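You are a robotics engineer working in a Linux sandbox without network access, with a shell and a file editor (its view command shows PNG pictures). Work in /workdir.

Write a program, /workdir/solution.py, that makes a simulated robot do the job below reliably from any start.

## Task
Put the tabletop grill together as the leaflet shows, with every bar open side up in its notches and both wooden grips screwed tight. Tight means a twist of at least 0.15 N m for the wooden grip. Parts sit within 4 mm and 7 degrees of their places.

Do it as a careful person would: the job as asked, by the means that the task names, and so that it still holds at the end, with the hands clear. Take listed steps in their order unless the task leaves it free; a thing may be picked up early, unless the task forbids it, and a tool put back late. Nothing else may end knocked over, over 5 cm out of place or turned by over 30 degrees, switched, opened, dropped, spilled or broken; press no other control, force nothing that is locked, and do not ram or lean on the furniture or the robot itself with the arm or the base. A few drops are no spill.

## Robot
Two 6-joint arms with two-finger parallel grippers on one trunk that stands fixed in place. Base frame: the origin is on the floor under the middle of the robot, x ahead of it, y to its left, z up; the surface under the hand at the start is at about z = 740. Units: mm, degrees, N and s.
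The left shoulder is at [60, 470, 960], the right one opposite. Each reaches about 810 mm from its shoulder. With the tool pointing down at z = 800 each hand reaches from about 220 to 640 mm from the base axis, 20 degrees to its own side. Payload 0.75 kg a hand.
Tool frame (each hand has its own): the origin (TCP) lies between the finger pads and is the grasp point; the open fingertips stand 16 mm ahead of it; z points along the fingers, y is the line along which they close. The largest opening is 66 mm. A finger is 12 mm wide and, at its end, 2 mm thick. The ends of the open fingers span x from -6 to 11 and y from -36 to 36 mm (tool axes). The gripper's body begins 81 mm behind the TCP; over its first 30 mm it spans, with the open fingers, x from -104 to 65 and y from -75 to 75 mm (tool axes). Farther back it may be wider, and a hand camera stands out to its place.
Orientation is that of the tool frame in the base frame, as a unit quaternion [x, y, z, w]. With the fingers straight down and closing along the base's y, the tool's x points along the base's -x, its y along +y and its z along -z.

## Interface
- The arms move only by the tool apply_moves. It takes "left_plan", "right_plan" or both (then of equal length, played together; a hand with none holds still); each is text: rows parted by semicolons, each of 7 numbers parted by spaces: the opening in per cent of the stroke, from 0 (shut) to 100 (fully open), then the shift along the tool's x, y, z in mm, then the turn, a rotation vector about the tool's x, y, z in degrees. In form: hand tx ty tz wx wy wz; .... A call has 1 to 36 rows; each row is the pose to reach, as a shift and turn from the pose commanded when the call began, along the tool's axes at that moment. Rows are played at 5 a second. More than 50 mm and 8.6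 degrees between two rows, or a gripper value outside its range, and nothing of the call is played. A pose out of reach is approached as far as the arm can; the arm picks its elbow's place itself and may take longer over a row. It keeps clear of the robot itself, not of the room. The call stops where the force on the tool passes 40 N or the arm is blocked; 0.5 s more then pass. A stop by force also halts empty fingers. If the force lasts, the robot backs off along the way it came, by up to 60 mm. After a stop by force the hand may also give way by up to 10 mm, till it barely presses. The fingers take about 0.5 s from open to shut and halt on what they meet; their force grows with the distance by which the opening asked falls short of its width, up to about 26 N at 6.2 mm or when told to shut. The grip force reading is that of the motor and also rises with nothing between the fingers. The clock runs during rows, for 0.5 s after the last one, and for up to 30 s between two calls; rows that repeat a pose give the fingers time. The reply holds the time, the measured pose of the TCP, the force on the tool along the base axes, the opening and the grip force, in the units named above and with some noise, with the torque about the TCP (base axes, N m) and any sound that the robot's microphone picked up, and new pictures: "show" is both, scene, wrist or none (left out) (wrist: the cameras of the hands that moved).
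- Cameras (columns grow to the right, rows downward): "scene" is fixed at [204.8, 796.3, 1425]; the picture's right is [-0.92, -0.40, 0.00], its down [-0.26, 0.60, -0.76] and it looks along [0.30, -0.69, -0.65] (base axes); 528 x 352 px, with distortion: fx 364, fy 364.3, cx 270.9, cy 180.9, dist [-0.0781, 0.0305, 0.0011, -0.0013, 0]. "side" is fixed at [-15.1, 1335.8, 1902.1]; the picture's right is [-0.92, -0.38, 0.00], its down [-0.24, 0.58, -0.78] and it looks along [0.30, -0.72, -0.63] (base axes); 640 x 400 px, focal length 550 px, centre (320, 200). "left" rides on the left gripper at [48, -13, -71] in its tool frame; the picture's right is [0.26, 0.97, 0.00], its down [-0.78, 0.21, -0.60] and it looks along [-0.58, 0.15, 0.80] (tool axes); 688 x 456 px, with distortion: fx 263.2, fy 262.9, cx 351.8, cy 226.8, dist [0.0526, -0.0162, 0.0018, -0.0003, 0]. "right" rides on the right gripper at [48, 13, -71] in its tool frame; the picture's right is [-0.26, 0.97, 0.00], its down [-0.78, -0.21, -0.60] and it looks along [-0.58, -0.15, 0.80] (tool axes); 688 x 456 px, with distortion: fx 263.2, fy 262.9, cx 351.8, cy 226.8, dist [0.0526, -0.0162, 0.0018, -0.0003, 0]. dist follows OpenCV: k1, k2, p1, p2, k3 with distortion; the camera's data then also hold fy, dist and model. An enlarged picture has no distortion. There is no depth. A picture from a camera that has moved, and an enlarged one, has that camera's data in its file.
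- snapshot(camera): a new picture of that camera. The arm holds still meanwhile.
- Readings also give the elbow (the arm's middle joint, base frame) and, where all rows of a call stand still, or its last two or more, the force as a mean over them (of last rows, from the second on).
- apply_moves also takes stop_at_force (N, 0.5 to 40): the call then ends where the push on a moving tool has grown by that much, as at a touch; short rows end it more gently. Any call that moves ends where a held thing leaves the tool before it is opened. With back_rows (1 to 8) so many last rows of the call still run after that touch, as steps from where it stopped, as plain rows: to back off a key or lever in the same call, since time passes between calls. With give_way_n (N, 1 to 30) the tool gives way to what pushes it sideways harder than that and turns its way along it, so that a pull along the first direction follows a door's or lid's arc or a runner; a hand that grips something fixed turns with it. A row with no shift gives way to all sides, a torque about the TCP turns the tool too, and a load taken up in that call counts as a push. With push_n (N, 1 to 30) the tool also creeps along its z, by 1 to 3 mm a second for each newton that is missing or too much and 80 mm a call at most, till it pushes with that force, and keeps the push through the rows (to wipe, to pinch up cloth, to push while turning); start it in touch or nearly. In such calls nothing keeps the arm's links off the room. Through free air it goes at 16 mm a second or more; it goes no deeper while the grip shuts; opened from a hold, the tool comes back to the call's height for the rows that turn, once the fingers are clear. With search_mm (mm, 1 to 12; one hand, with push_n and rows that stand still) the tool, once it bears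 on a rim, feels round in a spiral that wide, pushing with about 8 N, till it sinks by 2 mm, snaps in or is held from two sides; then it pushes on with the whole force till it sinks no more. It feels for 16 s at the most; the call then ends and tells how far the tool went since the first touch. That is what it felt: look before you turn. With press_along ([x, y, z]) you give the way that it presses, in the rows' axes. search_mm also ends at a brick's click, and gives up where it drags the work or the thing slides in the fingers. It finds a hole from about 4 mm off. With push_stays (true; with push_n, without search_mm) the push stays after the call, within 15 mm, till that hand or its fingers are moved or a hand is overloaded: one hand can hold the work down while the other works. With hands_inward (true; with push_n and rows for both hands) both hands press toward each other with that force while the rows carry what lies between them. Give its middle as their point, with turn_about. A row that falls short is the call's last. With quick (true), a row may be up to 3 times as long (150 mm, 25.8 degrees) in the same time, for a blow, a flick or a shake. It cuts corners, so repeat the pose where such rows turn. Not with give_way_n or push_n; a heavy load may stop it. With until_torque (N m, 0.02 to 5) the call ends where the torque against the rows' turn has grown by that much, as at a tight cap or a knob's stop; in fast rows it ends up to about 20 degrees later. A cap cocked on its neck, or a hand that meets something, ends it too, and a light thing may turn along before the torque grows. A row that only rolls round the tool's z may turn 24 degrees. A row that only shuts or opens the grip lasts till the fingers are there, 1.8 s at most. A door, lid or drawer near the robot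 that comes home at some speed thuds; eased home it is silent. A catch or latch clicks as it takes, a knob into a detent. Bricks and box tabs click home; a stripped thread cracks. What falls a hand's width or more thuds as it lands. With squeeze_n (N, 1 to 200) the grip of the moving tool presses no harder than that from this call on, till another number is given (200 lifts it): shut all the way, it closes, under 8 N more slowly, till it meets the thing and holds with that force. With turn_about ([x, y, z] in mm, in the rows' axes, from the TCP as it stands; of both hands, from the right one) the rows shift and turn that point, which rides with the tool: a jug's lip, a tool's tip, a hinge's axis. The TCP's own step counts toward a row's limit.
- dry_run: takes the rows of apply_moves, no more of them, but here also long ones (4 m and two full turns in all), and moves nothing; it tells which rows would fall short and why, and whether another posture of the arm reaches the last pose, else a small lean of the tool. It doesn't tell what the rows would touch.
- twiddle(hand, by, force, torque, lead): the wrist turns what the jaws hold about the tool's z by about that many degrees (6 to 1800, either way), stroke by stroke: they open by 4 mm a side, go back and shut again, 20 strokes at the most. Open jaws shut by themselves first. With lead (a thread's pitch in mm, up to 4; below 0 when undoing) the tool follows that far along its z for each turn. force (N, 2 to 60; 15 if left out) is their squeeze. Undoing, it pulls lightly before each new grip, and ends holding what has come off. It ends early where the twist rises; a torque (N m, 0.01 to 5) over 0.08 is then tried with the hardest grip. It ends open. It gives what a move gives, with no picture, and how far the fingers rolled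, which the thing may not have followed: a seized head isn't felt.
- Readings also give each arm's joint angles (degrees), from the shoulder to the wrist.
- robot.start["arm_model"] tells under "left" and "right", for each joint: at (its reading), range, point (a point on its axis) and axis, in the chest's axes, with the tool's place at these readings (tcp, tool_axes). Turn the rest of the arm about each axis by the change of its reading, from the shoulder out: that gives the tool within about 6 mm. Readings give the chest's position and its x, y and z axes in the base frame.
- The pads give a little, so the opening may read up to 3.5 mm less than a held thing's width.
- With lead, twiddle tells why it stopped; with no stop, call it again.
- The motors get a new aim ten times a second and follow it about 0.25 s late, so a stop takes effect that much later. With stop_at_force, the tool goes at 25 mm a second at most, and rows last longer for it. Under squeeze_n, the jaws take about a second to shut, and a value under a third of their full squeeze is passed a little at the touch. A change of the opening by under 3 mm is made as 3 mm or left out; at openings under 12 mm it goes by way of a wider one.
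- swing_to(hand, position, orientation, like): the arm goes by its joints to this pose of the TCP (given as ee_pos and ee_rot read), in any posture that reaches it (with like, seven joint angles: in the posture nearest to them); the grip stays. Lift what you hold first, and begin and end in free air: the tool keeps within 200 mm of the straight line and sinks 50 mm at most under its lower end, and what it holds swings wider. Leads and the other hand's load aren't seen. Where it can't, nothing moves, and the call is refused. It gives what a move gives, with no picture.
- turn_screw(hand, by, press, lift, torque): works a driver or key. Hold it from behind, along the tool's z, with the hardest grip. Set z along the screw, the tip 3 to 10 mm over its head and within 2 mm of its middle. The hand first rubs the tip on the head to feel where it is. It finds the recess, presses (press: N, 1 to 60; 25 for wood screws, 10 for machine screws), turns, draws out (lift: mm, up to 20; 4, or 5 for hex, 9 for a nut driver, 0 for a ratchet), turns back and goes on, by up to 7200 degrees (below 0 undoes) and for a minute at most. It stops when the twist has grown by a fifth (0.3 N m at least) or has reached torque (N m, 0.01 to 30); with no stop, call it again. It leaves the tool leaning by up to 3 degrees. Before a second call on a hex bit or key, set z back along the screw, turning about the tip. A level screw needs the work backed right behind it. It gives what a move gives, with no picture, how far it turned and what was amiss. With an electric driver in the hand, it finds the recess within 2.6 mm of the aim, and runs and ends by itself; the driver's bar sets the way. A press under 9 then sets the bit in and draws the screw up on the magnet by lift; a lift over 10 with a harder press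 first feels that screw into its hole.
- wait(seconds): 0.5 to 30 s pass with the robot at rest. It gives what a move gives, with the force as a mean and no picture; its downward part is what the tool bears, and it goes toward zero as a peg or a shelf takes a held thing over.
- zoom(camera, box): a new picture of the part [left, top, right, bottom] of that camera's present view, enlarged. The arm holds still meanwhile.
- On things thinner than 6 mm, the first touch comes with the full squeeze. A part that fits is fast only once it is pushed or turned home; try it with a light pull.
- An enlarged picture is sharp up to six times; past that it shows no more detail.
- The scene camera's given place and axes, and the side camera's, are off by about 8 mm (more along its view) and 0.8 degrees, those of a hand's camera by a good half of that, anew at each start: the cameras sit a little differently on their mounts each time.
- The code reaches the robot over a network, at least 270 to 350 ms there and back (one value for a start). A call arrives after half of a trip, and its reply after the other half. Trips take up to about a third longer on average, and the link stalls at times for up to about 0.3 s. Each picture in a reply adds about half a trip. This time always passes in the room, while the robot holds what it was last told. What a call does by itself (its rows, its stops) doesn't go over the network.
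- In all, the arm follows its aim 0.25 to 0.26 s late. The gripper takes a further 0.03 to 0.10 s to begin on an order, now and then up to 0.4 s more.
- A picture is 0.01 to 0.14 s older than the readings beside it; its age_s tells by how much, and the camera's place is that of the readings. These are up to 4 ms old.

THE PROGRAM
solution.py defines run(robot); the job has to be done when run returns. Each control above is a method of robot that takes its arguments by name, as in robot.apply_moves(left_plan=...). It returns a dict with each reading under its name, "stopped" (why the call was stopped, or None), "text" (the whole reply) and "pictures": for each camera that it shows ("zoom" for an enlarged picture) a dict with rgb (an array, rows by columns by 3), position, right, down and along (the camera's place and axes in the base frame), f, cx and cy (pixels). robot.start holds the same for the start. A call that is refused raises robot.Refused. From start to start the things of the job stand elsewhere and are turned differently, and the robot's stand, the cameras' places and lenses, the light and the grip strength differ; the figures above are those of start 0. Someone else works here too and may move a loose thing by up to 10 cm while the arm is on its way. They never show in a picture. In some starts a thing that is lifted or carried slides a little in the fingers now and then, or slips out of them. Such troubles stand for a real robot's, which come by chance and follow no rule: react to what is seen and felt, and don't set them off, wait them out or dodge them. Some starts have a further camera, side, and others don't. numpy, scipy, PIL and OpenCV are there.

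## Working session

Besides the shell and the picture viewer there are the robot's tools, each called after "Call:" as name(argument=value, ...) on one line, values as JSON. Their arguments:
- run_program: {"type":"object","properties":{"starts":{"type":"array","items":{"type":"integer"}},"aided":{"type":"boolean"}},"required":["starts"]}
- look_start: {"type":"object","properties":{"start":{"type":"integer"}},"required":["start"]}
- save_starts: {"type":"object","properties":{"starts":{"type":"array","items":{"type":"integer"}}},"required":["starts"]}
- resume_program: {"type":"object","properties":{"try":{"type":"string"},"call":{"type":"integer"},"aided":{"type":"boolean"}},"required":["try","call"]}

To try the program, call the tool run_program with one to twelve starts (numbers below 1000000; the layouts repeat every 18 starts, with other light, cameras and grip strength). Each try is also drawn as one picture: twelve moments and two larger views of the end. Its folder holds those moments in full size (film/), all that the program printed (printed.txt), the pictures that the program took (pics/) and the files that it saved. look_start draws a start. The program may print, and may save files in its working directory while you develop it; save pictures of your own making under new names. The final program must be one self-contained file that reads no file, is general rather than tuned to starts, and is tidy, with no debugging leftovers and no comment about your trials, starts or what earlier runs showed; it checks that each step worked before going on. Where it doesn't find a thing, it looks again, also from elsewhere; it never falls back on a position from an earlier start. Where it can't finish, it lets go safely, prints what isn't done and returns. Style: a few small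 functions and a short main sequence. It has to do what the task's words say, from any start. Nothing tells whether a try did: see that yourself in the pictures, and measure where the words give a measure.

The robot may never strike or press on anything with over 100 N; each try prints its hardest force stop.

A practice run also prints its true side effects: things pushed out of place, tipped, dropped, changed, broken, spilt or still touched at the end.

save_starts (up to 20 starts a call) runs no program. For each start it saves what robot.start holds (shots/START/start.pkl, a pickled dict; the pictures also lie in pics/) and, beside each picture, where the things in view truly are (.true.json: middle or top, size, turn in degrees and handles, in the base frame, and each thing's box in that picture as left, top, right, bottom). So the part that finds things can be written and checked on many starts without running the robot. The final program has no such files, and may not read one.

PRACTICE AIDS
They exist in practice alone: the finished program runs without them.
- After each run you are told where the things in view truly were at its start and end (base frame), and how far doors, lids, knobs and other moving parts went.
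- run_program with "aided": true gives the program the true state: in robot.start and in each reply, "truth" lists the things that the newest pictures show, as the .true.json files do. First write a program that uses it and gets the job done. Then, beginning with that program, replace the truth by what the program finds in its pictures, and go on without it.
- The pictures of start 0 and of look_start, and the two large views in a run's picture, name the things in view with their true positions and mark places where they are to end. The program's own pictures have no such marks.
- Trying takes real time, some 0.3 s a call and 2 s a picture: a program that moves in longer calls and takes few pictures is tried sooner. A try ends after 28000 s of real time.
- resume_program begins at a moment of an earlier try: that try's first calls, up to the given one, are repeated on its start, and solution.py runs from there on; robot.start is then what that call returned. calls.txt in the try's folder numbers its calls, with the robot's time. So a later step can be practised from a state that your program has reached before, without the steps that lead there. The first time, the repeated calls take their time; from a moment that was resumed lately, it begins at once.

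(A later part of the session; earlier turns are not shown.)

```bash
cd /workdir; cat src/f_search.py src/g_motion.py
```

```text
# ---------------------------------------------------------------- searching

FAR = 650
SLACK, SEATED, ANYHOW = (0.1, 0.1, 0.1, 0.4, 0.4, 0.4), (1.5, 1.5, 1, 2, 2, 1), (6, 6, 4, 6, 6, 4)
LEVEL, FLAT = (0.02, 0.02, 2, 8, 8, 0.05), (0.7, 0.7, 4, 6, 6, 0.7)


class Relief:
    """The height of whatever stands on the table, on a grid of one millimetre."""

    def __init__(self, solids):
        self.maps = {0: np.full((1600, 1000), TABLE, np.float32)}
        for solid in sorted(solids, key=lambda solid: solid[:, 2].max()):
            cv2.fillConvexPoly(self.maps[0], cv2.convexHull(self.cells(solid)), solid[:, 2].max())

    @staticmethod
    def cells(points):
        return np.clip(points[..., :2] + (0.5, 800.5), 0, (999, 1599)).astype(np.int32)

    def room(self, points, margin=0):
        """How far each row of points could sink if all that stands there were wider by margin."""
        if margin not in self.maps:
            self.maps[margin] = cv2.dilate(self.maps[0], cv2.getStructuringElement(cv2.MORPH_ELLIPSE, (2 * margin + 1,) * 2))
        cells = self.cells(points)
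        return (points[..., 2] - self.maps[margin][cells[..., 1], cells[..., 0]]).min(-1)


def relief_of(things, solids=()):
    return Relief([carry(thing.pose, s) for thing in things if not thing.holder for s in thing.shape.solids] + list(solids))


def lowered(relief, shape, poses):
    """The poses at which a shape comes to rest when it is let down from the given ones."""
    return shift(z=-relief.room(carry(poses, shape.skin[::1 + len(shape.skin) // 60]))) @ poses


def edge_scores(picture, shape, poses, blur):
    """A rough match of many poses: it takes all edges that face the camera as seen."""
    some = slice(500 if shape.smooth.mean() > 0.5 else 200)
    ray = -(poses[:, None, :3, 3] @ poses[:, :3, :3]) - shape.points[some]
    a, b = (ray * shape.n1[some]).sum(2), (ray * shape.n2[some]).sum(2)
    facing = np.where(shape.smooth[some], a * b < 0, np.maximum(a, b) >= 0)
    points = carry(poses, shape.points[some])
    normals = picture.normals(points, shape.along[some] @ np.swapaxes(poses[:, :3, :3], 1, 2))
    return picture.rate(picture.project(points), normals * facing[..., None], blur) / (facing.mean(1) + 1e-3)


def unexplained(world, view):
    """The view's picture without the edges of the things that are known."""
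    points = [np.zeros((0, 3))]
    for thing in world.known():
        pose = world.relative(view, thing)[0]
        points.append(carry(pose, thing.shape.points[visible(view.picture, thing.shape, pose, world.screens(view, thing))]))
    return view.picture.without(view.picture.project(np.concatenate(points)))


def contrast(picture, kind, poses):
    """How much the colour inside a thing at each pose suits it, and that round it does not."""
    middle, half = kind.core.mean(0), np.ptp(kind.core, axis=0) / 2 + 12 + kind.shape.radius / 6
    rim = middle + half * np.delete(block((-1, 0, 1), (-1, 0, 1), [0]), 4, 0)
    return picture.tint(carry(poses, kind.core), kind.tint) - 0.5 * picture.tint(carry(poses, rim), kind.tint)


def starting_poses(world, view, kind, relief, area):
    """Resting poses within an area (x, y, radius) at which the picture has the colour of a kind of thing."""
    picture, back, middle, radius = view.picture, inv(camera_of(view)), kind.core.mean(0), kind.shape.radius
    x, y = grid(*(c + np.arange(-area[2], area[2], 3 + radius / 40) for c in area[:2]))
    spots = np.column_stack([x, y, middle[2] - relief.room(np.column_stack([x, y, 0 * x])[:, None])])
    probes = [[0, 0, 0]] if radius < 150 else circle(0, 0, 0, 20, 6)
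    spots = spots[picture.tint(carry(back, spots[:, None] + probes), kind.tint) > (0.05 if radius < 150 else -0.3)]
    spots = spots[unhidden(picture, carry(back, spots), world.screens(view, None))]
    yaws = np.arange(0, 360, max(3.6, 400 / radius))
    turns = np.concatenate([turn("z", yaws[yaws < 360 / (len(kind.spins) if stance[2, 2] > 0.9 else 1)]) @ stance
                            for stance in kind.stances]) @ shift(*-middle)
    poses = [turns[:0]]
    for level in (spots[:, 2] < TABLE + middle[2] + 20, spots[:, 2] >= TABLE + middle[2] + 20):
        if level.any():
            tints = np.array([contrast(picture, kind, back @ shift(*spots[level].T) @ T) for T in turns])
            j, i = np.unravel_index(np.argsort(-(tints + 0.2 * RANDOM.random(tints.shape)).ravel())[:3000], tints.shape)
            poses.append(shift(*spots[level][i].T) @ turns[j])
    return np.concatenate(poses)


def guesses(world, view, kind, area):
    """A few unlike resting poses that suit the picture's colours and unexplained edges best."""
    picture, back, shape = unexplained(world, view), inv(camera_of(view)), kind.shape
    relief = relief_of(world.known() if kind.grasps else [])
    poses, found = starting_poses(world, view, kind, relief, area), []
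    scale = picture.focal[0] / norm(carry(back, np.array([[*area[:2], TABLE]])))
    for size in (3, 2, 1, 1) if len(poses) else ():
        poses = lowered(relief, shape, poses)
        scores = edge_scores(picture, shape, back @ poses, np.ceil(size * scale * 2.5) / 2)
        found = distinct(poses, scores * (1 + picture.tint(carry(back @ poses, kind.core), kind.tint)), shape, 8 * size, 12 / size)
        pivots = np.repeat([pose @ shift(*shape.middle) for _, pose in found], 60, 0)
        steps = RANDOM.normal(size=(4, len(pivots))) * size * (np.arange(len(pivots)) % 60 > 0)
        places = shift(*pivots[:, :3, 3].T)
        poses = shift(*steps[:2] * 0.7) @ places @ turn("z", steps[2] * 50 / shape.radius) @ inv(places) @ pivots
        poses = poses @ shift(steps[3] * shape.high[0] / 25) @ shift(*-shape.middle)
    return found[:3]


def distinct(poses, scores, shape, count, apart):
    """The best poses with their scores, leaving out those close to a better one."""
    ends = carry(poses, np.array([shape.middle, shape.high]))
    scores, found = scores.copy(), []
    while len(found) < count and scores.max() > -9:
        best = scores.argmax()
        found.append((scores[best], poses[best]))
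        scores[norm(ends - ends[best], axis=2).max(1) < apart] = -9
    return found


def shows_much(world, view, thing):
    pose = world.relative(view, thing)[0]
    shown = visible(view.picture, thing.shape, pose, world.screens(view, thing))
    return norm(pose[:3, 3]) < FAR and len(shown) > 0.35 * len(thing.shape.seen_from(inv(pose)[:3, 3]))


def confirm(world, thing, pose, spread, views, needed):
    """Places a thing and refines its pose in the views; returns the evidence for it, if so many of them bear it out."""
    world.put(thing, pose, spread)
    marks, kind = [], thing.kind
    for view in views:
        fit = shows_much(world, view, thing) and world.fit(view, thing, SLACK)
        if fit:
            marks.append((fit.count, fit.quality, view.picture.tint(carry(fit.pose, kind.core)[None], kind.tint)[0]))
            if fit.quality > 0.8 * kind.least:
                world.learn(view, thing, fit)
    count, quality, tint = np.reshape(marks, (-1, 3)).T
    if (quality > kind.least).sum() < needed or tint.mean() < 0 or count @ (quality - kind.least) < 0 or overlaps(world, thing):
        return 0
    return count @ (quality - 0.8 * kind.least) * (0.8 if spread is ANYHOW or pose[2, 2] < 0.9 else 1)


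def overlaps(world, thing):
    """Whether a thing would take the room of another of its own sort, part or board."""
    points = carry(thing.pose, thing.shape.skin[::10])
    for other in world.known(thing):
        own = carry(inv(other.where()), points)
        if bool(other.kind.grasps) == bool(thing.kind.grasps) and ((own > other.shape.low) & (own < other.shape.high)).all(1).mean() > 0.15:
            return True
    return False


def hunt(world, thing, trials, views, needed=1):
    """Settles on the best of the trials, each a pose, its spread and the view to begin with. True if one suits."""
    thing.pose = None
    before = world.save()
    best = (0, before)
    for pose, spread, first in trials:
        evidence = confirm(world, thing, pose, spread, [first] + [view for view in views if view is not first], needed)
        if evidence > best[0]:
            best = (evidence, world.save())
        world.restore(before)
    world.restore(best[1])
    return thing.pose is not None


def lies_flat(relief, shape, poses):
    """Whether all that is under a shape is level with its underside."""
    points = carry(poses, shape.skin[::1 + len(shape.skin) // 60])
    points[..., 2] = points[..., 2].min(-1, keepdims=True)
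    return abs(relief.room(points[..., None, :])).max(-1) < 1.5


def leeway(relief, kind, pose):
    """How far the true pose may be from a guess at which a thing rests."""
    return LEVEL if not kind.grasps else FLAT if lies_flat(relief, kind.shape, pose) else ANYHOW


def trials_in(world, views, kind, area):
    relief = relief_of(world.known())
    found = [(score, pose, view) for view in views for score, pose in guesses(world, view, kind, area)]
    found.sort(key=lambda guess: -guess[0])
    return [(pose, leeway(relief, kind, pose), view) for score, pose, view in found
            if score > (0.6 if kind.grasps else 0.35) * found[0][0]]


def observe(world, view):
    """Refines the known things that a view shows, and returns those that it bears out."""
    matched = []
    for thing in world.known():
        fit = norm(world.relative(view, thing)[0][:3, 3]) < FAR and world.fit(view, thing, SLACK)
        if fit and fit.count > 25 and fit.quality > thing.kind.least:
            world.learn(view, thing, fit, (2, 2, 2, 3, 3, 2) if thing.kind.grasps else (0, 0, 1, 3, 3, 0))
            matched.append(thing)
    return matched


# ---------------------------------------------------------------- moving

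HOME = np.array([10, -20, 100, 0, 90, 0.0])
HAND_BALLS = np.array([[0, 0, -200, 55], [0, 0, -145, 55], [0, 0, -95, 80], [-85, 0, -115, 42], [55, 0, -80, 38],
                       [0, 0, -45, 62], [0, 0, 0, 40]])


class Trouble(Exception):
    """A step that did not go as planned."""


@functools.lru_cache(None)
def hand_points(width):
    solids = gripper_solids(width)
    return np.concatenate([skin(solids[:2], 4), skin(solids[2:], 14)])


def bulk(arm):
    """Points on the hand and on what it holds, in the tool's axes."""
    if arm.held:
        return np.concatenate([hand_points(round(arm.width)), carry(arm.held.pose, arm.held.shape.skin)])
    return hand_points(round(max(arm.width, arm.opening)))


def obstacles(world, *but):
    return relief_of(world.known(*but), world.barriers)


def balls(arm, q):
    """Spheres round the forearm, the hand and what it holds."""
    frames, own = links(arm.side, q), HAND_BALLS
    if arm.held:
        own = np.concatenate([own, np.insert(carry(arm.held.pose, arm.held.kind.core), 3, 25, 1)])
    forearm = shift(z=np.arange(0, 300, 60))[:, :3, 3]
    return np.concatenate([carry(frames[2], forearm), carry(frames[5], own[:, :3])], -2), np.r_[[45] * 5, own[:, 3]]


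def arm_gap(arm, q, other, other_q):
    (a, ra), (b, rb) = balls(arm, q), balls(other, other_q)
    return (norm(a[..., :, None, :] - b[..., None, :, :], axis=-1) - ra[:, None] - rb).min((-1, -2))


def order(world, control, **arguments):
    """Calls one of the robot's controls and takes the readings."""
    try:
        reply = getattr(world.robot, control)(**arguments)
    except world.robot.Refused as refusal:
        raise Trouble(refusal)
    for arm in world.arms:
        arm.read(reply)
    return reply


def note_stop(arm, reply):
    """After a stop, or a pose out of reach, the commanded pose is no longer known well."""
    reason = reply["stopped"] or ("out of reach" in reply["text"] and "a pose was out of reach")
    if reason:
        arm.aim, arm.sense, arm.adrift = arm.q + lead(arm, arm.q, 0), np.zeros(6), True
        if arm.held and "left the tool" in reason:
            arm.held.lose()
    return reason


def lead(arm, q, sense):
    """How far ahead of each joint its aim lies while it turns in this sense. The shoulder's grows with its load."""
    load = 0.68 * np.sin((q[1] + 11) * DEG) + 0.41 * np.sin((q[1] + q[2]) * DEG)
    play, sag = arm.trim + [[0.13, 0.47 + 0.78 * load, 0.4, 0.17, 0.17, 0.12], [0, 1.68 * load, 0.33, 0, 0.1, 0]]
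    return sense * play - sag


def swing(world, arm, q):
    """Goes to joint angles by the robot's own means, after which the commanded pose is known."""
    aim = q + lead(arm, q, 0)
    T = forward(arm.side, aim)
    reply = order(world, "swing_to", hand=arm.name, position=T[:3, 3].tolist(), like=np.insert(q, 2, 0).tolist(),
                  orientation=Rotation.from_matrix(T[:3, :3]).as_quat().tolist())
    arm.aim, arm.sense, arm.adrift = aim, np.zeros(6), False
    if note_stop(arm, reply):
        raise Trouble(reply["stopped"])


def command(world, arm, aims, **options):
    """Sends joint aims as rows; returns why the robot stopped, if it did."""
    for first in range(0, len(aims), 22):
        part = np.array(aims[first:first + 22])
        steps = step_of(inv(forward(arm.side, arm.aim)) @ forward(arm.side, part))
        rows = ";".join(" ".join(f"{v:.3f}" for v in (arm.opening / OPEN * 100, *step[3:], *step[:3])) for step in steps)
        reply = order(world, "apply_moves", **{arm.name + "_plan": rows}, **options)
        arm.aim = part[-1]
        if reason := note_stop(arm, reply):
            return reason


def between(arm, start, end, stride=45.0):
    """Joint angles on the way from start to end, at most stride apart."""
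    T = forward(arm.side, np.linspace(start, end, 9))
    steps = step_of(inv(T[:-1]) @ T[1:])
    count = 8 * max(norm(steps[:, 3:], axis=1).max() / stride, norm(steps[:, :3], axis=1).max() / 7.5)
    return list(np.linspace(start, end, int(count) + 2)[1:])


def follow(world, arm, path, onward=False):
    """Goes along joint angles, each joint led by as much as it trails. onward builds on the lead that it has now."""
    at, aims = arm.q, [arm.aim]
    extra = onward * (arm.aim - at - lead(arm, at, arm.sense))
    for q in path:
        moves = abs(q - at) > 0.03
        arm.sense, at = np.where(moves, np.sign(q - at), arm.sense), np.where(moves, q, at)
        aims += between(arm, aims[-1], at + lead(arm, at, arm.sense) + extra)
    world.drift(arm, abs(np.diff([arm.q, *path], axis=0)).sum(0))
    if reason := command(world, arm, aims[1:] + aims[-1:] * (not onward)):
        raise Trouble(reason)


def line(arm, start, end, stride):
    step = step_of(inv(start) @ end)
    count = int(max(norm(step[3:]) / stride, norm(step[:3]) / 5)) + 1
    return list(arm.joints(start @ frame(np.outer(np.arange(1, count + 1) / count, step))))


def nudge(world, arm, tool, marks, least=0.55):
    """A short step that brings marks (tool axes) to where they are at a tool pose.
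    Shoulder and elbow have much play, so they turn back only for more than least degrees."""
    points, twists, weights = carry(arm.tool(), marks), arm.tool_slopes(arm.q)[:, :6].T, (1, 1, 0.5)
    J = ((np.cross(twists[:, None, :3] * DEG, points) + twists[:, None, 3:]) * weights).reshape(6, -1).T
    error = ((carry(tool, marks) - points) * weights).ravel()
    if abs(error).max() > 60:
        raise Trouble("the hand is far from its place")
    step = np.linalg.lstsq(J, error, rcond=None)[0]
    free = (step * arm.sense >= 0) | (abs(step) > (0, least, least, 0, 0, 0))
    follow(world, arm, [arm.q + np.linalg.lstsq(J * free, error, rcond=None)[0]], onward=True)


def settle(world, arm, tool, marks, within):
    """Corrects in free air until the marks are at their places."""
    for _ in range(4):
        if norm((carry(arm.tool(), marks) - carry(tool, marks)) * (1, 1, 0.3), axis=1).max() < within:
            break
        nudge(world, arm, tool, marks)


def is_in_way(arm, path, other):
    return arm_gap(arm, np.array(path), other, other.q).min() < 15


def way(world, arm, goal, relief):
    """The lowest clear path to joint angles, if there is one: straight up, across by the joints, straight down."""
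    points, ends, other = bulk(arm), arm.tool(np.array([arm.q, goal])), world.other(arm)
    heights = (0, 25, 50, 80, 120, 170, 230, 300)
    for up, down in sorted(itertools.product(heights, heights), key=sum):
        rise = line(arm, ends[0], shift(z=up) @ ends[0], 15) if up else [arm.q]
        fall = line(arm, ends[1], shift(z=down) @ ends[1], 25)[::-1] if down else []
        across = between(arm, rise[-1], (fall + [goal])[0], 15)
        path = rise + across[2::3] + fall + [goal]
        if joint_room(np.array(path)).min() < -6 or other.held and goal is not HOME and is_in_way(arm, path, other):
            continue
        if relief.room(carry(arm.tool(np.array(rise[-1:] + across)), points), 10).min() > 12:
            return path


def travel(world, arm, goal):
    """Goes to joint angles through free air; the other arm makes room unless it holds something."""
    if arm.adrift:
        arm.adrift = False
        swing(world, arm, arm.joints(shift(z=20) @ arm.tool()).clip(JOINT_LOW - 3, JOINT_HIGH))
    other, path = world.other(arm), way(world, arm, goal, obstacles(world))
    if path is None:
        raise Trouble("no clear way")
    if goal is not HOME and norm(other.q - HOME) > 5 and is_in_way(arm, path, other):
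        travel(world, other, HOME)
    follow(world, arm, path)
    miss = (arm.q - goal).clip(-0.5, 0.5) * (abs(path[0] - goal) > 3)
    arm.trim += 0.15 * np.array([-arm.sense * miss, miss])


def set_opening(world, arm, opening, **options):
    """Lets the arm go slack where it is and moves the fingers."""
    arm.opening, arm.sense = opening, 0.5 * arm.sense
    aims = between(arm, arm.aim, arm.q + lead(arm, arm.q, arm.sense))
    command(world, arm, aims + aims[-1:], **options)
```

```bash
cd /workdir; cat src/h_look.py src/i_plan.py
```

```text
# ---------------------------------------------------------------- looking

def viewpoint(world, arm, points, distances, elevations, unlike, thing=None):
    """Joint angles from which a hand camera sees the points well, and from another side than the directions unlike."""
    count, centre, other = 4000, points.mean(0), world.other(arm)
    azimuth, spin = RANDOM.uniform(-180, 180, (2, count))
    distance, elevation, pitch = (RANDOM.uniform(*ends, count) for ends in (distances, elevations, (14, 28)))
    cameras = (shift(*centre) @ turn("z", azimuth) @ turn("y", 90 - elevation) @ shift(z=distance) @ turn("x", 180)
               @ turn("z", spin) @ turn("x", -pitch))
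    q = arm.joints(cameras @ inv(arm.lens()))
    costs = abs(q - arm.q).max(1) / 300 + abs(q[:, 3]) / 200 + distance / 500
    for direction in unlike:
        costs += np.maximum(0, unit(cameras[:, :3, 3] - centre) @ direction) ** 3
    costs[(joint_room(q) < 3) | (arm_gap(arm, q, other, other.q) < 25)] = np.inf
    relief, best = obstacles(world), (np.inf, None)
    for k in np.argsort(costs)[:150]:
        hand = carry(arm.tool(q[k]), bulk(arm))
        if costs[k] < best[0] and relief.room(hand, 10) > 25 and hand[:, 0].min() > 110:
            view = View(arm.sample, arm, q[k], arm.width)
            seen = unhidden(view.picture, carry(inv(camera_of(view)), points), world.screens(view, thing))
            cost = costs[k] + 3 * (1 - len(seen) / len(points))
            if cost < best[0] and way(world, arm, q[k], relief):
                best = (cost, q[k])
    return best[1]


def take_picture(world, arm, points=None):
    """A picture by a hand camera, enlarged round the points if some are given."""
    order(world, "wait", seconds=0.5)
    if points is None:
        data = world.robot.snapshot(camera=arm.name)["pictures"][arm.name]
    else:
        pixels = arm.sample.project(carry(inv(arm.tool() @ arm.lens()), points)).clip(0, arm.sample.size)
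        size = arm.sample.size * np.clip(((np.ptp(pixels, axis=0) + 24) / arm.sample.size).max(), 0.2, 0.9)
        corner = ((pixels.min(0) + pixels.max(0) - size) / 2).clip(0, arm.sample.size - size)
        data = world.robot.zoom(camera=arm.name, box=np.r_[corner, corner + size].round().tolist())["pictures"]["zoom"]
    return View(Picture(data), arm, inverse(arm.side, shift(*-arm.bias) @ arm.given_tool(data)), arm.width)


def sight(view, point):
    return unit(camera_of(view)[:3, 3] - point)


def look_over(world, arm, area, earlier, enlarge=True):
    """A list with a view of an area (x, y, radius) from another side than the earlier views; empty if there is none."""
    points = np.concatenate([circle(*area[:2], 0, share * area[2], 8)[1:] for share in (0.5, 1)])
    points[:, 2] = np.maximum(TABLE + 20, 3 - relief_of(world.known()).room(points[:, None], 10))
    unlike = [sight(view, points.mean(0)) for view in earlier]
    q = viewpoint(world, arm, points, (1.2 * area[2] + 120, 1.6 * area[2] + 240), (45, 85), unlike)
    if q is None:
        return []
    travel(world, arm, q)
    return [take_picture(world, arm, np.concatenate([points, points - (0, 0, 25)]) if enlarge else None)]


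def looker(world, y):
    """The arm on that side, unless its hand is full."""
    arm = world.arms[int(y < 0)]
    return world.other(arm) if arm.held and abs(y) < 250 else arm


def free_seats(world, kind):
    """Places made for a kind of part, on the boards or in the grill."""
    boards = [(world.box, kind.seats), (world.rack, RACK_SEATS if kind is GRILL_BAR else ()),
              (world.board, HOLDER_SEATS if kind is NOTCHED_BEARER else PEG_SEATS if kind is WOODEN_GRIP else ())]
    seats = [board.pose @ seat for board, seats in boards if board.pose is not None for seat in seats]
    return [seat for seat in seats if not any(is_at(thing, seat, 10) for thing in world.known() if thing.kind is kind)]


def is_at(thing, place, within):
    """Whether a thing sits within so many millimetres, and twice as many degrees, of a place."""
    if thing.pose is None or thing.holder:
        return False
    step = step_of(inv(place @ shift(*thing.shape.middle)) @ thing.pose @ thing.kind.spins @ shift(*thing.shape.middle))
    ends = step[:, :3] * np.maximum(0.5, np.array([0, 1, 1]) * thing.shape.high[0] * DEG) * (1, 1, len(thing.kind.spins) < 3)
    gaps = np.maximum(norm(step[:, 3:] * (0.8, 0.8, 1), axis=1), norm(ends, axis=1))
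    return bool(((gaps < within) & (abs(step[:, 2]) < 20)).any())


def verify(world, thing, guess, views):
    """Takes a closer look from another side at what may be a thing. True if both sides agree on its pose."""
    kind, centre = thing.kind, carry(guess, thing.shape.middle[None])[0]
    close = look_over(world, looker(world, centre[1]), (*centre[:2], thing.shape.radius + 25), views[-1:])
    for view in close:
        observe(world, view)
    relief = relief_of(world.known() if kind.grasps else [])
    turns = (turn("z", heading(guess)) @ BOTH_WAYS[:, None] @ kind.stances).reshape(-1, 4, 4)
    poses = [guess, *lowered(relief, thing.shape, shift(*centre) @ turns @ shift(*-thing.shape.middle))]
    trials = [(pose, leeway(relief, kind, pose), view) for view in close for pose in poses]
    return hunt(world, thing, trials + trials_in(world, close, kind, (*centre[:2], 60)), views + close, needed=2)


def discover(world, thing, views, area):
    """Tries to find a lost thing anywhere in an area of the last view. True if it is found."""
    before = world.save()
    if not hunt(world, thing, trials_in(world, views[-1:], thing.kind, area), views):
        return False
    guess = thing.pose
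    world.restore(before)
    return verify(world, thing, guess, views)


def search(world, things, views, area):
    """Tries to find lost things in the views, first in their seats and then anywhere in an area."""
    for anywhere in (False, True):
        failed = []
        for thing in things:
            if thing.pose is None and thing.kind.name not in failed:
                seats = [(seat, SEATED, view) for view in views[-1:] for seat in free_seats(world, thing.kind)]
                if not (discover(world, thing, views, area) if anywhere else hunt(world, thing, seats, views)):
                    failed.append(thing.kind.name)


def find(world, things):
    """Looks for lost things round where they were last, each place from two sides, and then all over the table."""
    places = [(*place, 170) for place in dict.fromkeys(thing.last for thing in things if thing.pose is None)]
    everywhere = [(x, y, 170) for x in (340, 560) for y in range(-500, 501, 200)]
    everywhere.sort(key=lambda area: min((np.hypot(area[0] - x, area[1] - y) for x, y, _ in places), default=0))
    for area in places + everywhere:
        arm, views = looker(world, area[1]), []
        for _ in range(2):
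            if all(thing.pose is not None for thing in things):
                return
            for view in look_over(world, arm, area, views):
                views.append(view)
                observe(world, view)
                search(world, things, views, (*area[:2], area[2] + 60))


def relocate(world, thing, guesses, views):
    """Finds a thing anew: at one of the guesses (pose, spread), in the views, or by looking round. What is on it goes along."""
    riders = [(part, inv(thing.pose) @ part.pose) for part in world.riders(thing)]
    for lost in [thing] + [part for part, _ in riders]:
        lost.lose()
    for view in views:
        observe(world, view)
    if not hunt(world, thing, [(*guess, view) for view in views[-1:] for guess in guesses], views):
        search(world, [thing], views, (*thing.last, 150))
        find(world, [thing])
    if thing.pose is None:
        raise Trouble(f"the {thing.kind.name} is not to be seen")
    for part, pose in riders:
        world.put(part, thing.pose @ pose, SEATED)


def inspect(world):
    """Looks at the grill from two sides. A part that should show but does not is looked for anew."""
    views, shown, matched = [], [], []
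    for arm in world.arms:
        for view in look_over(world, arm, (*world.box.pose[:2, 3], 150), views):
            views.append(view)
            matched += observe(world, view)
            shown += [part for part in world.riders(world.box) if shows_much(world, view, part)]
    for thing in [world.box] + world.riders(world.box):
        if thing not in matched and (thing in shown or thing is world.box):
            close = look_over(world, looker(world, thing.pose[1, 3]), (*thing.pose[:2, 3], thing.shape.radius + 25), views)
            if not any(thing in observe(world, view) for view in close):
                relocate(world, thing, [(thing.pose, ANYHOW if thing.kind.grasps else LEVEL)], close)


def find_boards(world, views):
    """The boards are told apart by what lies on them; as a row of bars also matches one place on, the bare outline decides."""
    for board, bare in zip(world.things, (FIREBOX, BOARD, RACK)):
        before = world.save()
        if board.pose is None and hunt(world, board, trials_in(world, views, board.kind, (480, 0, 560)), views):
            board.shape, rough = bare, board.pose
            if bare is RACK:
                world.restore(before)
                hunt(world, board, [(rough @ shift(y=y), LEVEL, view) for y in (-30, 0, 30) for view in views], views)
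    return all(board.pose is not None for board in world.things[:3])


def survey(world):
    """Learns how the cameras sit and finds the firebox, the boards and the parts."""
    world.barriers = [block((150, 999), (-800, 800), (TABLE, 860)), block((620, 999), (-800, 800), (TABLE, 1010))]
    for arm in world.arms:
        swing(world, arm, HOME)
    views = []
    for attempt in range(3):
        for arm in world.arms:
            own = [view for view in views if view.arm is arm]
            for y in (0, 380, 0, 330):
                own += look_over(world, arm, (480, -y * arm.side, 170), own[-2::-2], enlarge=False)
            views = [view for view in views if view.arm is not arm] + own
            if world.box.pose is None:
                world.learn_mount(arm, [view.picture for view in own])
        if find_boards(world, views):
            break
    if world.box.pose is None:
        raise Trouble("the firebox is not to be seen")
    world.barriers = leaflet_room(world.box)
    world.table = table_top(world)
    parts = world.things[3:]
    for thing in parts:
        hunt(world, thing, [(seat, SEATED, views[0]) for seat in free_seats(world, thing.kind)[len(thing.kind.seats):]], views)
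        board = world.rack if thing.kind is GRILL_BAR else world.board
        thing.last = thing.last if board.pose is None else tuple(board.pose[:2, 3])
    find(world, parts)


def table_top(world):
    """Points that are surely on the table: under the boards and a little nearer, but clear of the robot's stand."""
    corners = np.concatenate([carry(board.pose, board.shape.corners)[:, :2] for board in world.known()])
    return np.concatenate([corners, np.maximum(corners - (110, 0), (172, -np.inf))])


def leaflet_room(box):
    """Steps that enclose the leaflet, which leans back behind the firebox."""
    x, y = carry(box.pose, FIREBOX.corners)[:, 0].max() + 55, box.pose[1, 3]
    return [block((x + 30 * k, 999), (y - 250, y + 250), (TABLE, TABLE + 52 * (k + 1))) for k in range(5)]


# ---------------------------------------------------------------- planning grasps

RELAY_COST = 9
FLOORS = TABLE + np.array([0, 8, 17, 50])
Step = collections.namedtuple("Step", "cost arm grasp board place final")


def as_grasped(kind, pose):
    """The pose that grasps go by: a round part's spin is free, and the fingers roll a channel up from its side."""
    lean = np.degrees(np.arctan2(pose[2, 1], pose[2, 2]))
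    if kind.spins is ALL_ROUND and pose[2, 2] < 0.95:
        return pose @ turn("z", np.degrees(np.arctan2(pose[2, 1], pose[2, 0])))
    if (kind is GRILL_BAR or kind is GREASE_GUTTER) and 46 < abs(lean) < 110:
        wall = shift(0, (kind.shape.high[1] - 0.7) * np.sign(lean), kind.shape.high[2] - 4)
        return pose @ wall @ turn("x", 46 * np.sign(lean) - lean) @ inv(wall)
    return pose


def tool_costs(arm, tools, opening, relief):
    """How awkward each tool pose is; infinite where it is out of reach or the hand has no room."""
    costs = np.full(tools.shape[:-2], np.inf)
    able = tools[..., 2, 2] < -0.55
    room = np.minimum(joint_room(arm.joints(tools[able])), joint_room(arm.joints(shift(z=30) @ tools[able])) + 3)
    costs[able] = np.where(room > 0, 8 / (abs(room) + 2) + 6 * (1 + tools[able][:, 2, 2]) + 6 * tools[able][:, 2, 1] ** 2, np.inf)
    places = np.argwhere(costs < np.inf)
    for some in np.array_split(places, 1 + len(places) // 500):
        hands = carry(tools[tuple(some.T)], hand_points(opening))
        blocked = (relief.room(hands, 1) < 1.5) | (hands[..., 0].min(-1) < 125)
        costs[tuple(some.T)] += np.where(blocked, np.inf, (relief.room(hands, 3) < 1.5) * 2.0 + (relief.room(hands, 8) < 3))
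    return costs


def best_tools(arm, kind, poses, grasp, relief):
    """For each pose of a part, the least awkward tool pose for a grasp, and its cost."""
    tools = poses[:, None] @ kind.spins @ grasp.tool
    costs = tool_costs(arm, tools, grasp.opening, relief)
    costs += abs(arm.joints(tools)[..., 5]) / 300
    return tools[np.arange(len(poses)), costs.argmin(1)], costs.min(1)


def level_places(world, kind, stance, relief):
    """Places with a flat and free floor for a part, most of them midway between the arms."""
    count, outline = 4000, ConvexHull(world.table).equations
    x, y, yaw = RANDOM.uniform(230, 650, count), RANDOM.normal(0, 220, count), RANDOM.uniform(0, 360, count)
    poses = lowered(relief, kind.shape, shift(x, y) @ turn("z", yaw) @ stance)
    points = carry(poses, kind.shape.skin[::1 + len(kind.shape.skin) // 60])
    points[..., 2] = points[..., 2].min(1, keepdims=True)
    free = lies_flat(relief, kind.shape, poses) & (relief.room(points, 10) > -1) & (abs(points[:, :1, 2] - FLOORS).min(1) < 1.5)
    on_table = (points[..., :2] @ outline[:, :2].T + outline[:, 2]).max((1, 2)) < -10
    return list(poses[free & (on_table | world.box.bears(poses))][:160])


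def relay_places(world, kind, relief):
    """Where a part can be set down to be taken anew."""
    if kind is GRILL_BAR or kind is NOTCHED_BEARER:
        return np.reshape(free_seats(world, kind), (-1, 4, 4))
    x, yaw = grid(np.arange(-60, 61, 30), (70, 90, 110))
    bridges = list(world.box.pose @ shift(x, 17.5, 95) @ turn("z", yaw)) if kind is GREASE_GUTTER else []
    stances = kind.stances if kind.spins is ALL_ROUND else ONE_WAY
    return np.reshape(sum((level_places(world, kind, stance, relief) for stance in stances), bridges), (-1, 4, 4))


def step_to(world, cost, arm, grasp, target, final=False):
    """A step whose target goes by the board that bears it."""
    board = next((board for board in world.known() if not board.kind.grasps and board.bears(target)), world.box)
    return Step(cost, arm, grasp, board, inv(board.pose) @ target, final)


def route(world, thing, goal, ahead=False):
    """The first step of the cheapest way to bring a part to its goal, with up to three relays. After failures other ways
    get a chance. A part that is made ready ahead of its turn has to wait beside the firebox."""
    kind, relief = thing.kind, obstacles(world, thing)
    ways = [(arm, grasp) for arm in world.arms for grasp in kind.grasps]
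    if thing.holder:
        ways.append((thing.holder, thing.grasp._replace(tool=inv(thing.pose))))

    def costs_at(poses):
        return np.array([best_tools(arm, kind, poses, grasp, relief)[1] for arm, grasp in ways])

    own = np.array([grasp.cost for _, grasp in ways]) + 2 * thing.failures * RANDOM.random(len(ways))
    last_leg = costs_at(goal[None])[:, 0]
    if kind is WOODEN_GRIP:
        last_leg += [0 if grasp.tool[2, 2] < -0.99 else np.inf for _, grasp in ways]
    if thing.holder:
        begin = np.r_[np.full(len(ways) - 1, np.inf), 0]
    else:
        begin = costs_at(as_grasped(kind, thing.pose)[None])[:, 0] + own
    direct = last_leg + (np.inf if ahead and (thing.holder or world.box.bears(thing.pose)) else 0)
    onward, targets = direct, np.array([goal] * len(ways))
    places = relay_places(world, kind, relief) if (begin + direct).min() > RELAY_COST + 3 else []
    if len(places):
        at_places = costs_at(places)
        rest = (at_places + (own + last_leg)[:, None]).min(0) + np.where(ahead & world.box.bears(places), np.inf, 0)
        for _ in range(3):
            by_relay = at_places + rest + RELAY_COST
            rest = np.minimum(rest, (at_places + (own + by_relay.min(1))[:, None]).min(0))
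        onward = np.minimum(direct, by_relay.min(1))
        targets[onward < direct] = places[by_relay.argmin(1)][onward < direct]
    best = (begin + onward).argmin()
    arm, grasp = ways[best]
    target = best_tools(arm, kind, targets[[best]], grasp, relief)[0][0] @ inv(grasp.tool)
    return step_to(world, (begin + onward)[best], arm, grasp, target, onward[best] == direct[best])
```

```bash
cd /workdir; cat src/j_skills.py src/k_drag.py src/l_job.py src/z_main.py
```

```text
# ---------------------------------------------------------------- picking and placing

HOVER = shift(z=-75)
FINGERTIPS = block((-25, 25), (-15, 15), [16])
SPIRAL = np.concatenate([circle(0, 0, 0, radius, count)[1:, :2] for radius, count in ((0, 1), (1.5, 6), (3, 9))])


def recheck(world, thing, view):
    """Makes sure of a thing in a view. Where it has moved much, it is found again and the plan is void."""
    before = thing.pose
    if thing not in observe(world, view):
        relocate(world, thing, [(before, ANYHOW if thing.kind.grasps else LEVEL)], [view])
        if not is_at(thing, before, 6):
            raise Trouble(f"the {thing.kind.name} has moved")


def grasp_depth(thing, tool):
    """How far the fingertips reach down past the thing's top."""
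    own = carry(inv(tool) @ thing.pose, thing.shape.skin)
    return 16 - own[norm(own[:, :2], axis=1) < 25, 2].min()


def close_on(world, thing, arm, grasp):
    """Looks at a thing from just above, goes down round it and shuts the fingers; returns the tool's goal."""
    def aim():
        tools, costs = best_tools(arm, thing.kind, as_grasped(thing.kind, thing.pose)[None], grasp, obstacles(world, thing))
        if costs[0] == np.inf:
            raise Trouble("no room for the grasp")
        return tools[0]

    arm.opening = OPEN
    world.loosen(thing, (0.3, 0.3, 1, 1.5, 1.5, 0.3) if thing.kind.grasps else SLACK)
    for _ in range(4):
        travel(world, arm, arm.joints(aim() @ HOVER))
        recheck(world, thing, take_picture(world, arm))
        tool = aim()
        gap = step_of(inv(arm.tool()) @ tool @ HOVER)
        if norm(gap[:3]) < 8 and norm(gap[3:]) < 15:
            break
    else:
        raise Trouble(f"the hand does not get over the {thing.kind.name}")
    arm.opening, depth = grasp.opening, grasp_depth(thing, tool) + 4
    follow(world, arm, line(arm, arm.tool(), tool @ shift(z=-depth), 12))
    settle(world, arm, tool @ shift(z=-depth), FINGERTIPS, 1.2)
    for left in (0.6 * depth, 0.25 * depth, 0):
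        nudge(world, arm, tool @ shift(z=-left), FINGERTIPS, 0.3)
    settle(world, arm, tool, FINGERTIPS, 1.2)
    shut(world, arm, thing, grasp)
    return tool


def holds(arm, grasp):
    """Whether the opening suits the grasp; the pads give a little."""
    return max(grasp.width - 4, min(0.7, grasp.width - 1.5)) < arm.width < grasp.width + 2.5


def shut(world, arm, thing, grasp):
    set_opening(world, arm, 0, squeeze_n=15 if thing.kind is GREASE_CUP else 200)
    width = arm.width
    if not holds(arm, grasp):
        let_go(world, arm, max(grasp.opening, min(OPEN, width + 8)))
        if thing.kind.grasps:
            thing.lose()
        else:
            world.loosen(thing, LEVEL)
        raise Trouble(f"the fingers shut to {width} mm on the {thing.kind.name}")


def pick(world, thing, arm, grasp):
    tool = close_on(world, thing, arm, grasp)
    centred = frame(step_of(inv(arm.tool()) @ tool) * (0, 1, 0, 1, 0, 1)) @ inv(grasp.tool)
    thing.holder, thing.grasp, thing.source, arm.held = arm, grasp, arm.tool() @ centred, thing
    world.put(thing, centred, (0.7, 1, 0.7, 1, 0.4, 1))


def set_down(world, arm):
    """From here on a held part counts as standing where it is."""
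    thing, arm.held = arm.held, None
    if thing:
        pose, thing.holder = thing.where(), None
        world.put(thing, pose, (2, 2, 1.5, 2, 2, 2))


def let_go(world, arm, opening):
    """Opens the fingers and draws them back."""
    set_down(world, arm)
    set_opening(world, arm, opening)
    start = arm.tool()
    follow(world, arm, line(arm, start, start @ shift(z=-30), 6))
    arm.opening = OPEN
    follow(world, arm, line(arm, arm.tool(), start @ HOVER, 15))


def outline(thing):
    """Points on a part and round it."""
    points = carry(thing.where(), thing.shape.skin[::1 + len(thing.shape.skin) // 40])
    return points, np.concatenate([points + d for d in block((-30, 30), (-30, 30), [-15])])


def watch(world, thing, board):
    """Measures how a part sits in the fingers, and the board under it, by the hand's own camera and by the other's."""
    arm, other = thing.holder, world.other(thing.holder)
    world.loosen(thing, (0.3, 4, 0.3, 3, 0.1, 3))
    views = [take_picture(world, arm)]
    matched = observe(world, views[0])
    if thing not in matched and not holds(arm, thing.grasp):
        thing.lose()
        raise Trouble(f"the {thing.kind.name} has slipped out")
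    unlike = [unit(thing.where()[:3, 0] * sign) for sign in (1, -1)] if thing.kind.spins is BOTH_WAYS else []
    for _ in range(3):
        points, around = outline(thing)
        q = viewpoint(world, other, points, (220, 480), (25, 60), unlike, thing)
        if q is None:
            break
        travel(world, other, q)
        views.append(take_picture(world, other, around))
        seen = observe(world, views[-1])
        matched += seen
        if thing in seen:
            break
        unlike.append(sight(views[-1], points.mean(0)))
        world.loosen(thing, (1, 10, 1, 6, 0.2, 6))
    if board not in matched and board.bears(thing.where()):
        for view in look_over(world, other, (*board.pose[:2, 3], 170), [], enlarge=False):
            recheck(world, board, view)


def insert(world, thing, place, slack):
    """Lowers a held part until it bears; while it is over slack too high, feels round for the way in. Returns its height."""
    arm, tool, offsets, excess = thing.holder, place @ inv(thing.pose), list(SPIRAL), 0
    span = max(25, 0.7 * thing.shape.high[0])
    marks = carry(thing.pose, block((-span, span), (-25, 25), [0]))

    def height():
        return (thing.where() - place)[2, 3]

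    settle(world, arm, shift(z=height()) @ tool, marks, 0.8)
    while height() > -8:
        before, down = height(), min(4.5, 7.5 - excess) * (excess < 6)
        if not down and (before < slack or len(offsets) == 1):
            break
        offsets = offsets[not down:]
        nudge(world, arm, shift(*offsets[0], before - down) @ tool, marks, 0.2 if down else 0.55)
        excess = max(0, excess + down - (before - height()))
    return height()


def lower(world, thing, step, slack):
    """Carries a held part to the step's place, checks on it there and lets it down. Returns how high it stays."""
    arm, target = thing.holder, step.board.pose @ step.place
    lift = shift(z=8 - obstacles(world).room(carry(target, thing.shape.skin), 5))
    travel(world, arm, arm.joints(lift @ target @ inv(thing.pose)))
    watch(world, thing, step.board)
    return insert(world, thing, step.board.pose @ step.place, slack)


def leave(world, thing, step):
    """Lets go of a part and sees where it has come to rest."""
    let_go(world, step.arm, step.grasp.opening)
    views = [take_picture(world, step.arm), take_picture(world, world.other(step.arm), outline(thing)[1])]
    relocate(world, thing, [(step.board.pose @ step.place, SEATED), (thing.pose, ANYHOW)], views)


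def roll(world, arm, angle, rate, **options):
    """Turns the last joint alone; clockwise seen from above is positive."""
    end = np.r_[arm.aim[:5], angle * arm.side]
    return command(world, arm, np.linspace(arm.aim, end, int(abs(end - arm.aim)[5] / rate) + 2)[1:], **options)


def resists(world, arm):
    """Whether what the fingers hold stays so tight under further turning that they slip on it."""
    torques = []
    for _ in range(4):
        roll(world, arm, arm.aim[5] * arm.side + 4, 5)
        torques.append(arm.torque[2])
    return np.mean(torques[1:]) > 0.18


def screw_tight(world, thing, step):
    """Turns a grip that stands on its stud, stroke by stroke. True once it is tight."""
    arm, upright = step.arm, step.board.pose @ step.place @ shift(z=55) @ turn("y", 180)
    set_down(world, arm)
    for _ in range(10):
        if roll(world, arm, 148, 15, until_torque=0.12) and resists(world, arm):
            return True
        set_opening(world, arm, 34)
        roll(world, arm, -160, 22)
        settle(world, arm, upright @ turn("z", heading(inv(upright) @ arm.tool())), FINGERTIPS, 1.8)
        shut(world, arm, thing, step.grasp)
    return False


# ---------------------------------------------------------------- drawing the firebox within reach

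WALL_SPOTS = np.concatenate([shift(block((-75, 0, 75), (-70.5, 70.5), [0])[:, 0], block((-75, 0, 75), (-53, 88), [0])[:, 1], 83),
                             shift(*block((-120.5, 120.5), (-12.5, 47.5), [83]).T) @ turn("z", 90)])
FOOTPRINT = np.concatenate([block(np.linspace(-190, 190, 21), (-102.5, 102.5), [0]), block((-190, 190), np.arange(-82, 83, 20.5), [0])])
GYRATION = 130


def remoteness(points):
    """The distances of points from the left and the right shoulder, seen from above."""
    return np.array([norm((points - shoulder(side))[..., :2], axis=-1) for side in (-1, 1)])


def stretches(world, kind, poses):
    """How far the arm on the parts' side, and the other one, must stretch to each seat; a hand may lean along a long part."""
    slide = 0 if kind.spins is ALL_ROUND else 105
    distances = remoteness(carry(poses[..., None, :, :] @ kind.seats, block((-slide, slide), [0], [0]))).min(-1)
    return distances[::-1] if np.median([thing.last[1] for thing in world.things if thing.kind is kind]) < 0 else distances


def shortfall(world, poses, reach=570):
    """How far the seats lie out of reach at each pose of the firebox. Bearers and bars change hands in a seat only."""
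    total = 0
    for kind in LEAFLET_ORDER:
        excess = np.maximum(0, stretches(world, kind, poses) - reach)
        total += excess.min(0).max(-1) * (2 if kind is WOODEN_GRIP else 0.5)
        if kind is NOTCHED_BEARER or kind is GRILL_BAR:
            total += excess.max(0).min(-1)
    return total


def drag_map(world):
    """A function that tells of poses of the firebox how crowded it is there, and how far out of reach."""
    start = world.box.pose
    taken = obstacles(world, world.box, *world.riders(world.box)).maps[0] > TABLE
    taken[:, :int(world.table[:, 0].min())] = True
    gaps = ndimage.distance_transform_edt(~taken) - ndimage.distance_transform_edt(taken)
    low, step = np.array([-100, start[0, 3] - 250, start[1, 3] - 200]), np.array([4, 10, 10])
    spots = shift(*grid(low[1] + 10 * np.arange(32), low[2] + 10 * np.arange(41)), TABLE).reshape(32, 41, 4, 4)
    maps = np.zeros((2, 51, 32, 41))
    for k in range(51):
        poses = spots @ turn("z", heading(start) + low[0] + 4 * k)
        cells = Relief.cells(carry(poses, FOOTPRINT))
        maps[:, k] = (np.maximum(0, 22 - gaps[cells[..., 1], cells[..., 0]].min(-1)) / 5) ** 2, shortfall(world, poses, 555)

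    def look_up(poses):
        places = np.column_stack([heading(poses @ inv(start)), poses[:, :2, 3]])
        return [ndimage.map_coordinates(m, ((places - low) / step).T, order=1, cval=1e4) for m in maps]

    return look_up


def trailed(poses, points, pulls):
    """The poses of the firebox after a point of it is drawn by a short pull; it trails like a cart."""
    levers = points - poses[:, :3, 3]
    angles = np.cross(levers, pulls)[:, 2] / (GYRATION ** 2 + (levers[:, :2] ** 2).sum(1)) / DEG
    return shift(*(points + pulls).T) @ turn("z", angles) @ shift(*-points.T) @ poses


def plan_drag(world):
    """A beam search over runs of straight pulls at the walls; returns the first pull's spot and end pose."""
    look_up, pulls = drag_map(world), circle(0, 0, 0, 12, 16)[1:]
    poses, costs, firsts = world.box.pose[None], np.zeros(1), None
    best = (3 * look_up(poses)[1][0], None, None)
    for _ in range(5):
        run, spot, pull = grid(np.arange(len(poses)), np.arange(len(WALL_SPOTS)), np.arange(len(pulls)))
        pose, cost, ends = poses[run], costs[run] + 25, []
        points = (pose @ WALL_SPOTS[spot])[:, :3, 3]
        for k in range(7):
            pose = trailed(pose, points + k * pulls[pull], pulls[pull])
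            crowding, lacking = look_up(pose)
            cost = cost + 2 + crowding + np.maximum(0, remoteness(points + k * pulls[pull]).min(0) - 575) ** 2 / 50
            ends.append((pose, cost, cost + 3 * lacking + 2 * crowding, run, spot))
        pose, cost, total, run, spot = (np.concatenate(column) for column in zip(*ends[1:]))
        order = np.argsort(total)[:8000]
        cells = np.column_stack([heading(pose[order]) / 6, pose[order, :2, 3] / 22]).round()
        keep = order[np.sort(np.unique(cells, axis=0, return_index=True)[1])[:120]]
        poses, costs = pose[keep], cost[keep]
        firsts = [firsts[run[k]] if firsts else (WALL_SPOTS[spot[k]], pose[k]) for k in keep]
        best = min(best, (total[keep[0]], *firsts[0]), key=lambda plan: plan[0])
    return best[1:]


def drag(world, spot, target):
    """Pinches the firebox's wall at a spot and draws it toward a pose."""
    box, relief = world.box, obstacles(world, world.box)
    grasps = [grasp._replace(tool=spot @ spin @ grasp.tool) for grasp in pinches([0], [0], 0, 18, 3) for spin in BOTH_WAYS]
    arm, grasp = min(itertools.product(world.arms, grasps), key=lambda way: way[1].cost + best_tools(
        way[0], BOX, np.array([box.pose, target]), way[1], relief)[1].clip(0, (np.inf, 30)).sum())
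    close_on(world, box, arm, grasp)
    try:
        follow(world, arm, line(arm, arm.tool(), target @ grasp.tool, 6))
        settle(world, arm, target @ grasp.tool, FINGERTIPS, 5)
    finally:
        tip = shift(*(arm.tool() @ shift(4, 0, 16))[:2, 3])
        guesses = [tip @ turn("z", angle) @ shift(*-(target @ spot)[:2, 3]) @ target for angle in (0, -5, 5, -10, 10)]
        let_go(world, arm, grasp.opening)
        relocate(world, box, [(guess, LEVEL) for guess in guesses], look_over(world, arm, (*target[:2, 3], 170), [], enlarge=False))


def draw_near(world):
    """Slides the firebox over the table until the hands can reach all its seats."""
    for _ in range(10):
        spot, target = plan_drag(world) if shortfall(world, world.box.pose) else (None, None)
        if spot is None:
            return
        with attempt(world):
            drag(world, spot, target)


# ---------------------------------------------------------------- the job

@contextlib.contextmanager
def attempt(world):
    """After a step that fails, empty hands are drawn back, so that another try can begin."""
    try:
        yield
    except Trouble as trouble:
        print("A step failed:", trouble)
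        for arm in world.arms:
            if not arm.held and arm.opening < OPEN:
                with contextlib.suppress(Trouble):
                    let_go(world, arm, min(OPEN, max(arm.opening, arm.width + 8)))
        if world.box.pose is None:
            raise


def occupant(world, kind, seat, within=3):
    return next((thing for thing in world.known() if thing.kind is kind and is_at(thing, world.box.pose @ seat, within)), None)


def is_done(world, kind, seat):
    thing = occupant(world, kind, seat)
    return bool(thing) and (thing.tight or kind is not WOODEN_GRIP)


def missing(world, kinds):
    return [kind.name for kind in kinds for seat in kind.seats if not is_done(world, kind, seat)]


def put_back(world, thing):
    step = step_to(world, 0, thing.holder, thing.grasp, thing.source)
    lower(world, thing, step, 6)
    leave(world, thing, step)


def next_step(world, kind, seat, spoken_for, ahead=False):
    """The part to move next for a seat, and how. One in a hand or astray in the grill goes first."""
    goal, things = world.box.pose @ seat, [thing for thing in world.things if thing.kind is kind and thing not in spoken_for]
    for thing in [arm.held for arm in world.arms if arm.held]:
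        step = thing in things and route(world, thing, goal, ahead)
        if step and step.cost < np.inf and thing.failures % 3:
            return thing, step
        put_back(world, thing)
    find(world, things)
    options, others = [], [other for other in kind.seats if not np.allclose(other, seat)]
    seated = [occupant(world, kind, other, 8 if kind is WOODEN_GRIP else 3) for other in others]
    for thing in things:
        if thing.pose is not None and not (kind is WOODEN_GRIP and thing in seated):
            step = route(world, thing, world.box.pose @ seat, ahead)
            options.append((step.cost + (5 if thing in seated else -20 * (thing in world.riders(world.box))), thing, step))
    cost, thing, step = min(options, key=lambda option: option[0], default=(np.inf, None, None))
    if cost == np.inf:
        world.tries[kind.name] += 3
        raise Trouble(f"no {kind.name} can be brought to its place")
    return thing, step


def move_part(world, thing, step):
    """Takes a part one step on its way, to a relay or to its seat. A grip is screwed on there."""
    screwed, again = step.final and thing.kind is WOODEN_GRIP, bool(thing.holder)
    thing.failures += 1
    if screwed and is_at(thing, step.board.pose @ step.place, 8):
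        close_on(world, thing, step.arm, step.grasp)
    else:
        if not again:
            pick(world, thing, step.arm, step.grasp)
        slack = 9 if screwed else 4.5 if thing.kind.spins is ALL_ROUND else 2.2
        if lower(world, thing, step, slack) > slack + 5 * again:
            raise Trouble(f"the {thing.kind.name} does not go in")
    tight = screwed and screw_tight(world, thing, step)
    leave(world, thing, step)
    thing.tight = tight
    thing.failures -= is_at(thing, step.board.pose @ step.place, 3 if step.final else 10)


def make_ready(world, kind):
    """Passes parts to the hand that is to fit them, while the empty firebox can still serve for that."""
    ready = []
    for _ in range(5 * len(kind.seats)):
        with attempt(world):
            if len(ready) < len(kind.seats):
                thing, step = next_step(world, kind, kind.seats[len(ready)], ready, ahead=True)
                if step.final:
                    ready.append(thing)
                else:
                    move_part(world, thing, step)
    world.tries.clear()


def install(world, kind):
    """Fills a kind's seats, the farthest first, until each part is seen to sit in its place or too many tries are spent."""
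    seats = kind.seats[np.argsort(-stretches(world, kind, world.box.pose)[0])]
    while world.tries[kind.name] < 3 * len(seats) + 10:
        filled = list(itertools.takewhile(lambda seat: is_done(world, kind, seat), seats))
        if len(filled) == len(seats):
            return
        world.tries[kind.name] += 1
        with attempt(world):
            move_part(world, *next_step(world, kind, seats[len(filled)], [occupant(world, kind, seat) for seat in filled]))


def assemble(world, kinds):
    """Fits what is missing of these kinds, in their order, and looks the work over."""
    for _ in range(3):
        for kind in kinds:
            install(world, kind)
        with attempt(world):
            inspect(world)
        if not missing(world, kinds):
            return


def retire(world):
    """Sets down what a hand still holds, takes both hands away and tells what is not done."""
    for arm in world.arms:
        with contextlib.suppress(Trouble):
            if arm.held and world.box.pose is not None:
                put_back(world, arm.held)
        with contextlib.suppress(Trouble):
            if arm.opening < OPEN:
                let_go(world, arm, OPEN)
        with contextlib.suppress(Trouble):
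            travel(world, arm, HOME)
    left = [kind.name for kind in LEAFLET_ORDER] if world.box.pose is None else missing(world, LEAFLET_ORDER)
    print("Not done: " + ", ".join(left) if left else "The grill is put together.")


def run(robot):
    arms = [Arm(name, robot.start) for name in ("left", "right")]
    kinds = [BOX, PARTS_BOARD, BAR_RACK] + [kind for kind in LEAFLET_ORDER for _ in kind.seats]
    world = World(robot, arms, [Thing(kind) for kind in kinds])
    try:
        survey(world)
        draw_near(world)
        for kind in (WOODEN_GRIP, GREASE_CUP):
            make_ready(world, kind)
        for stage in range(len(LEAFLET_ORDER)):
            assemble(world, LEAFLET_ORDER[:stage + 1])
    except Trouble as trouble:
        print("Stopped:", trouble)
    retire(world)
```

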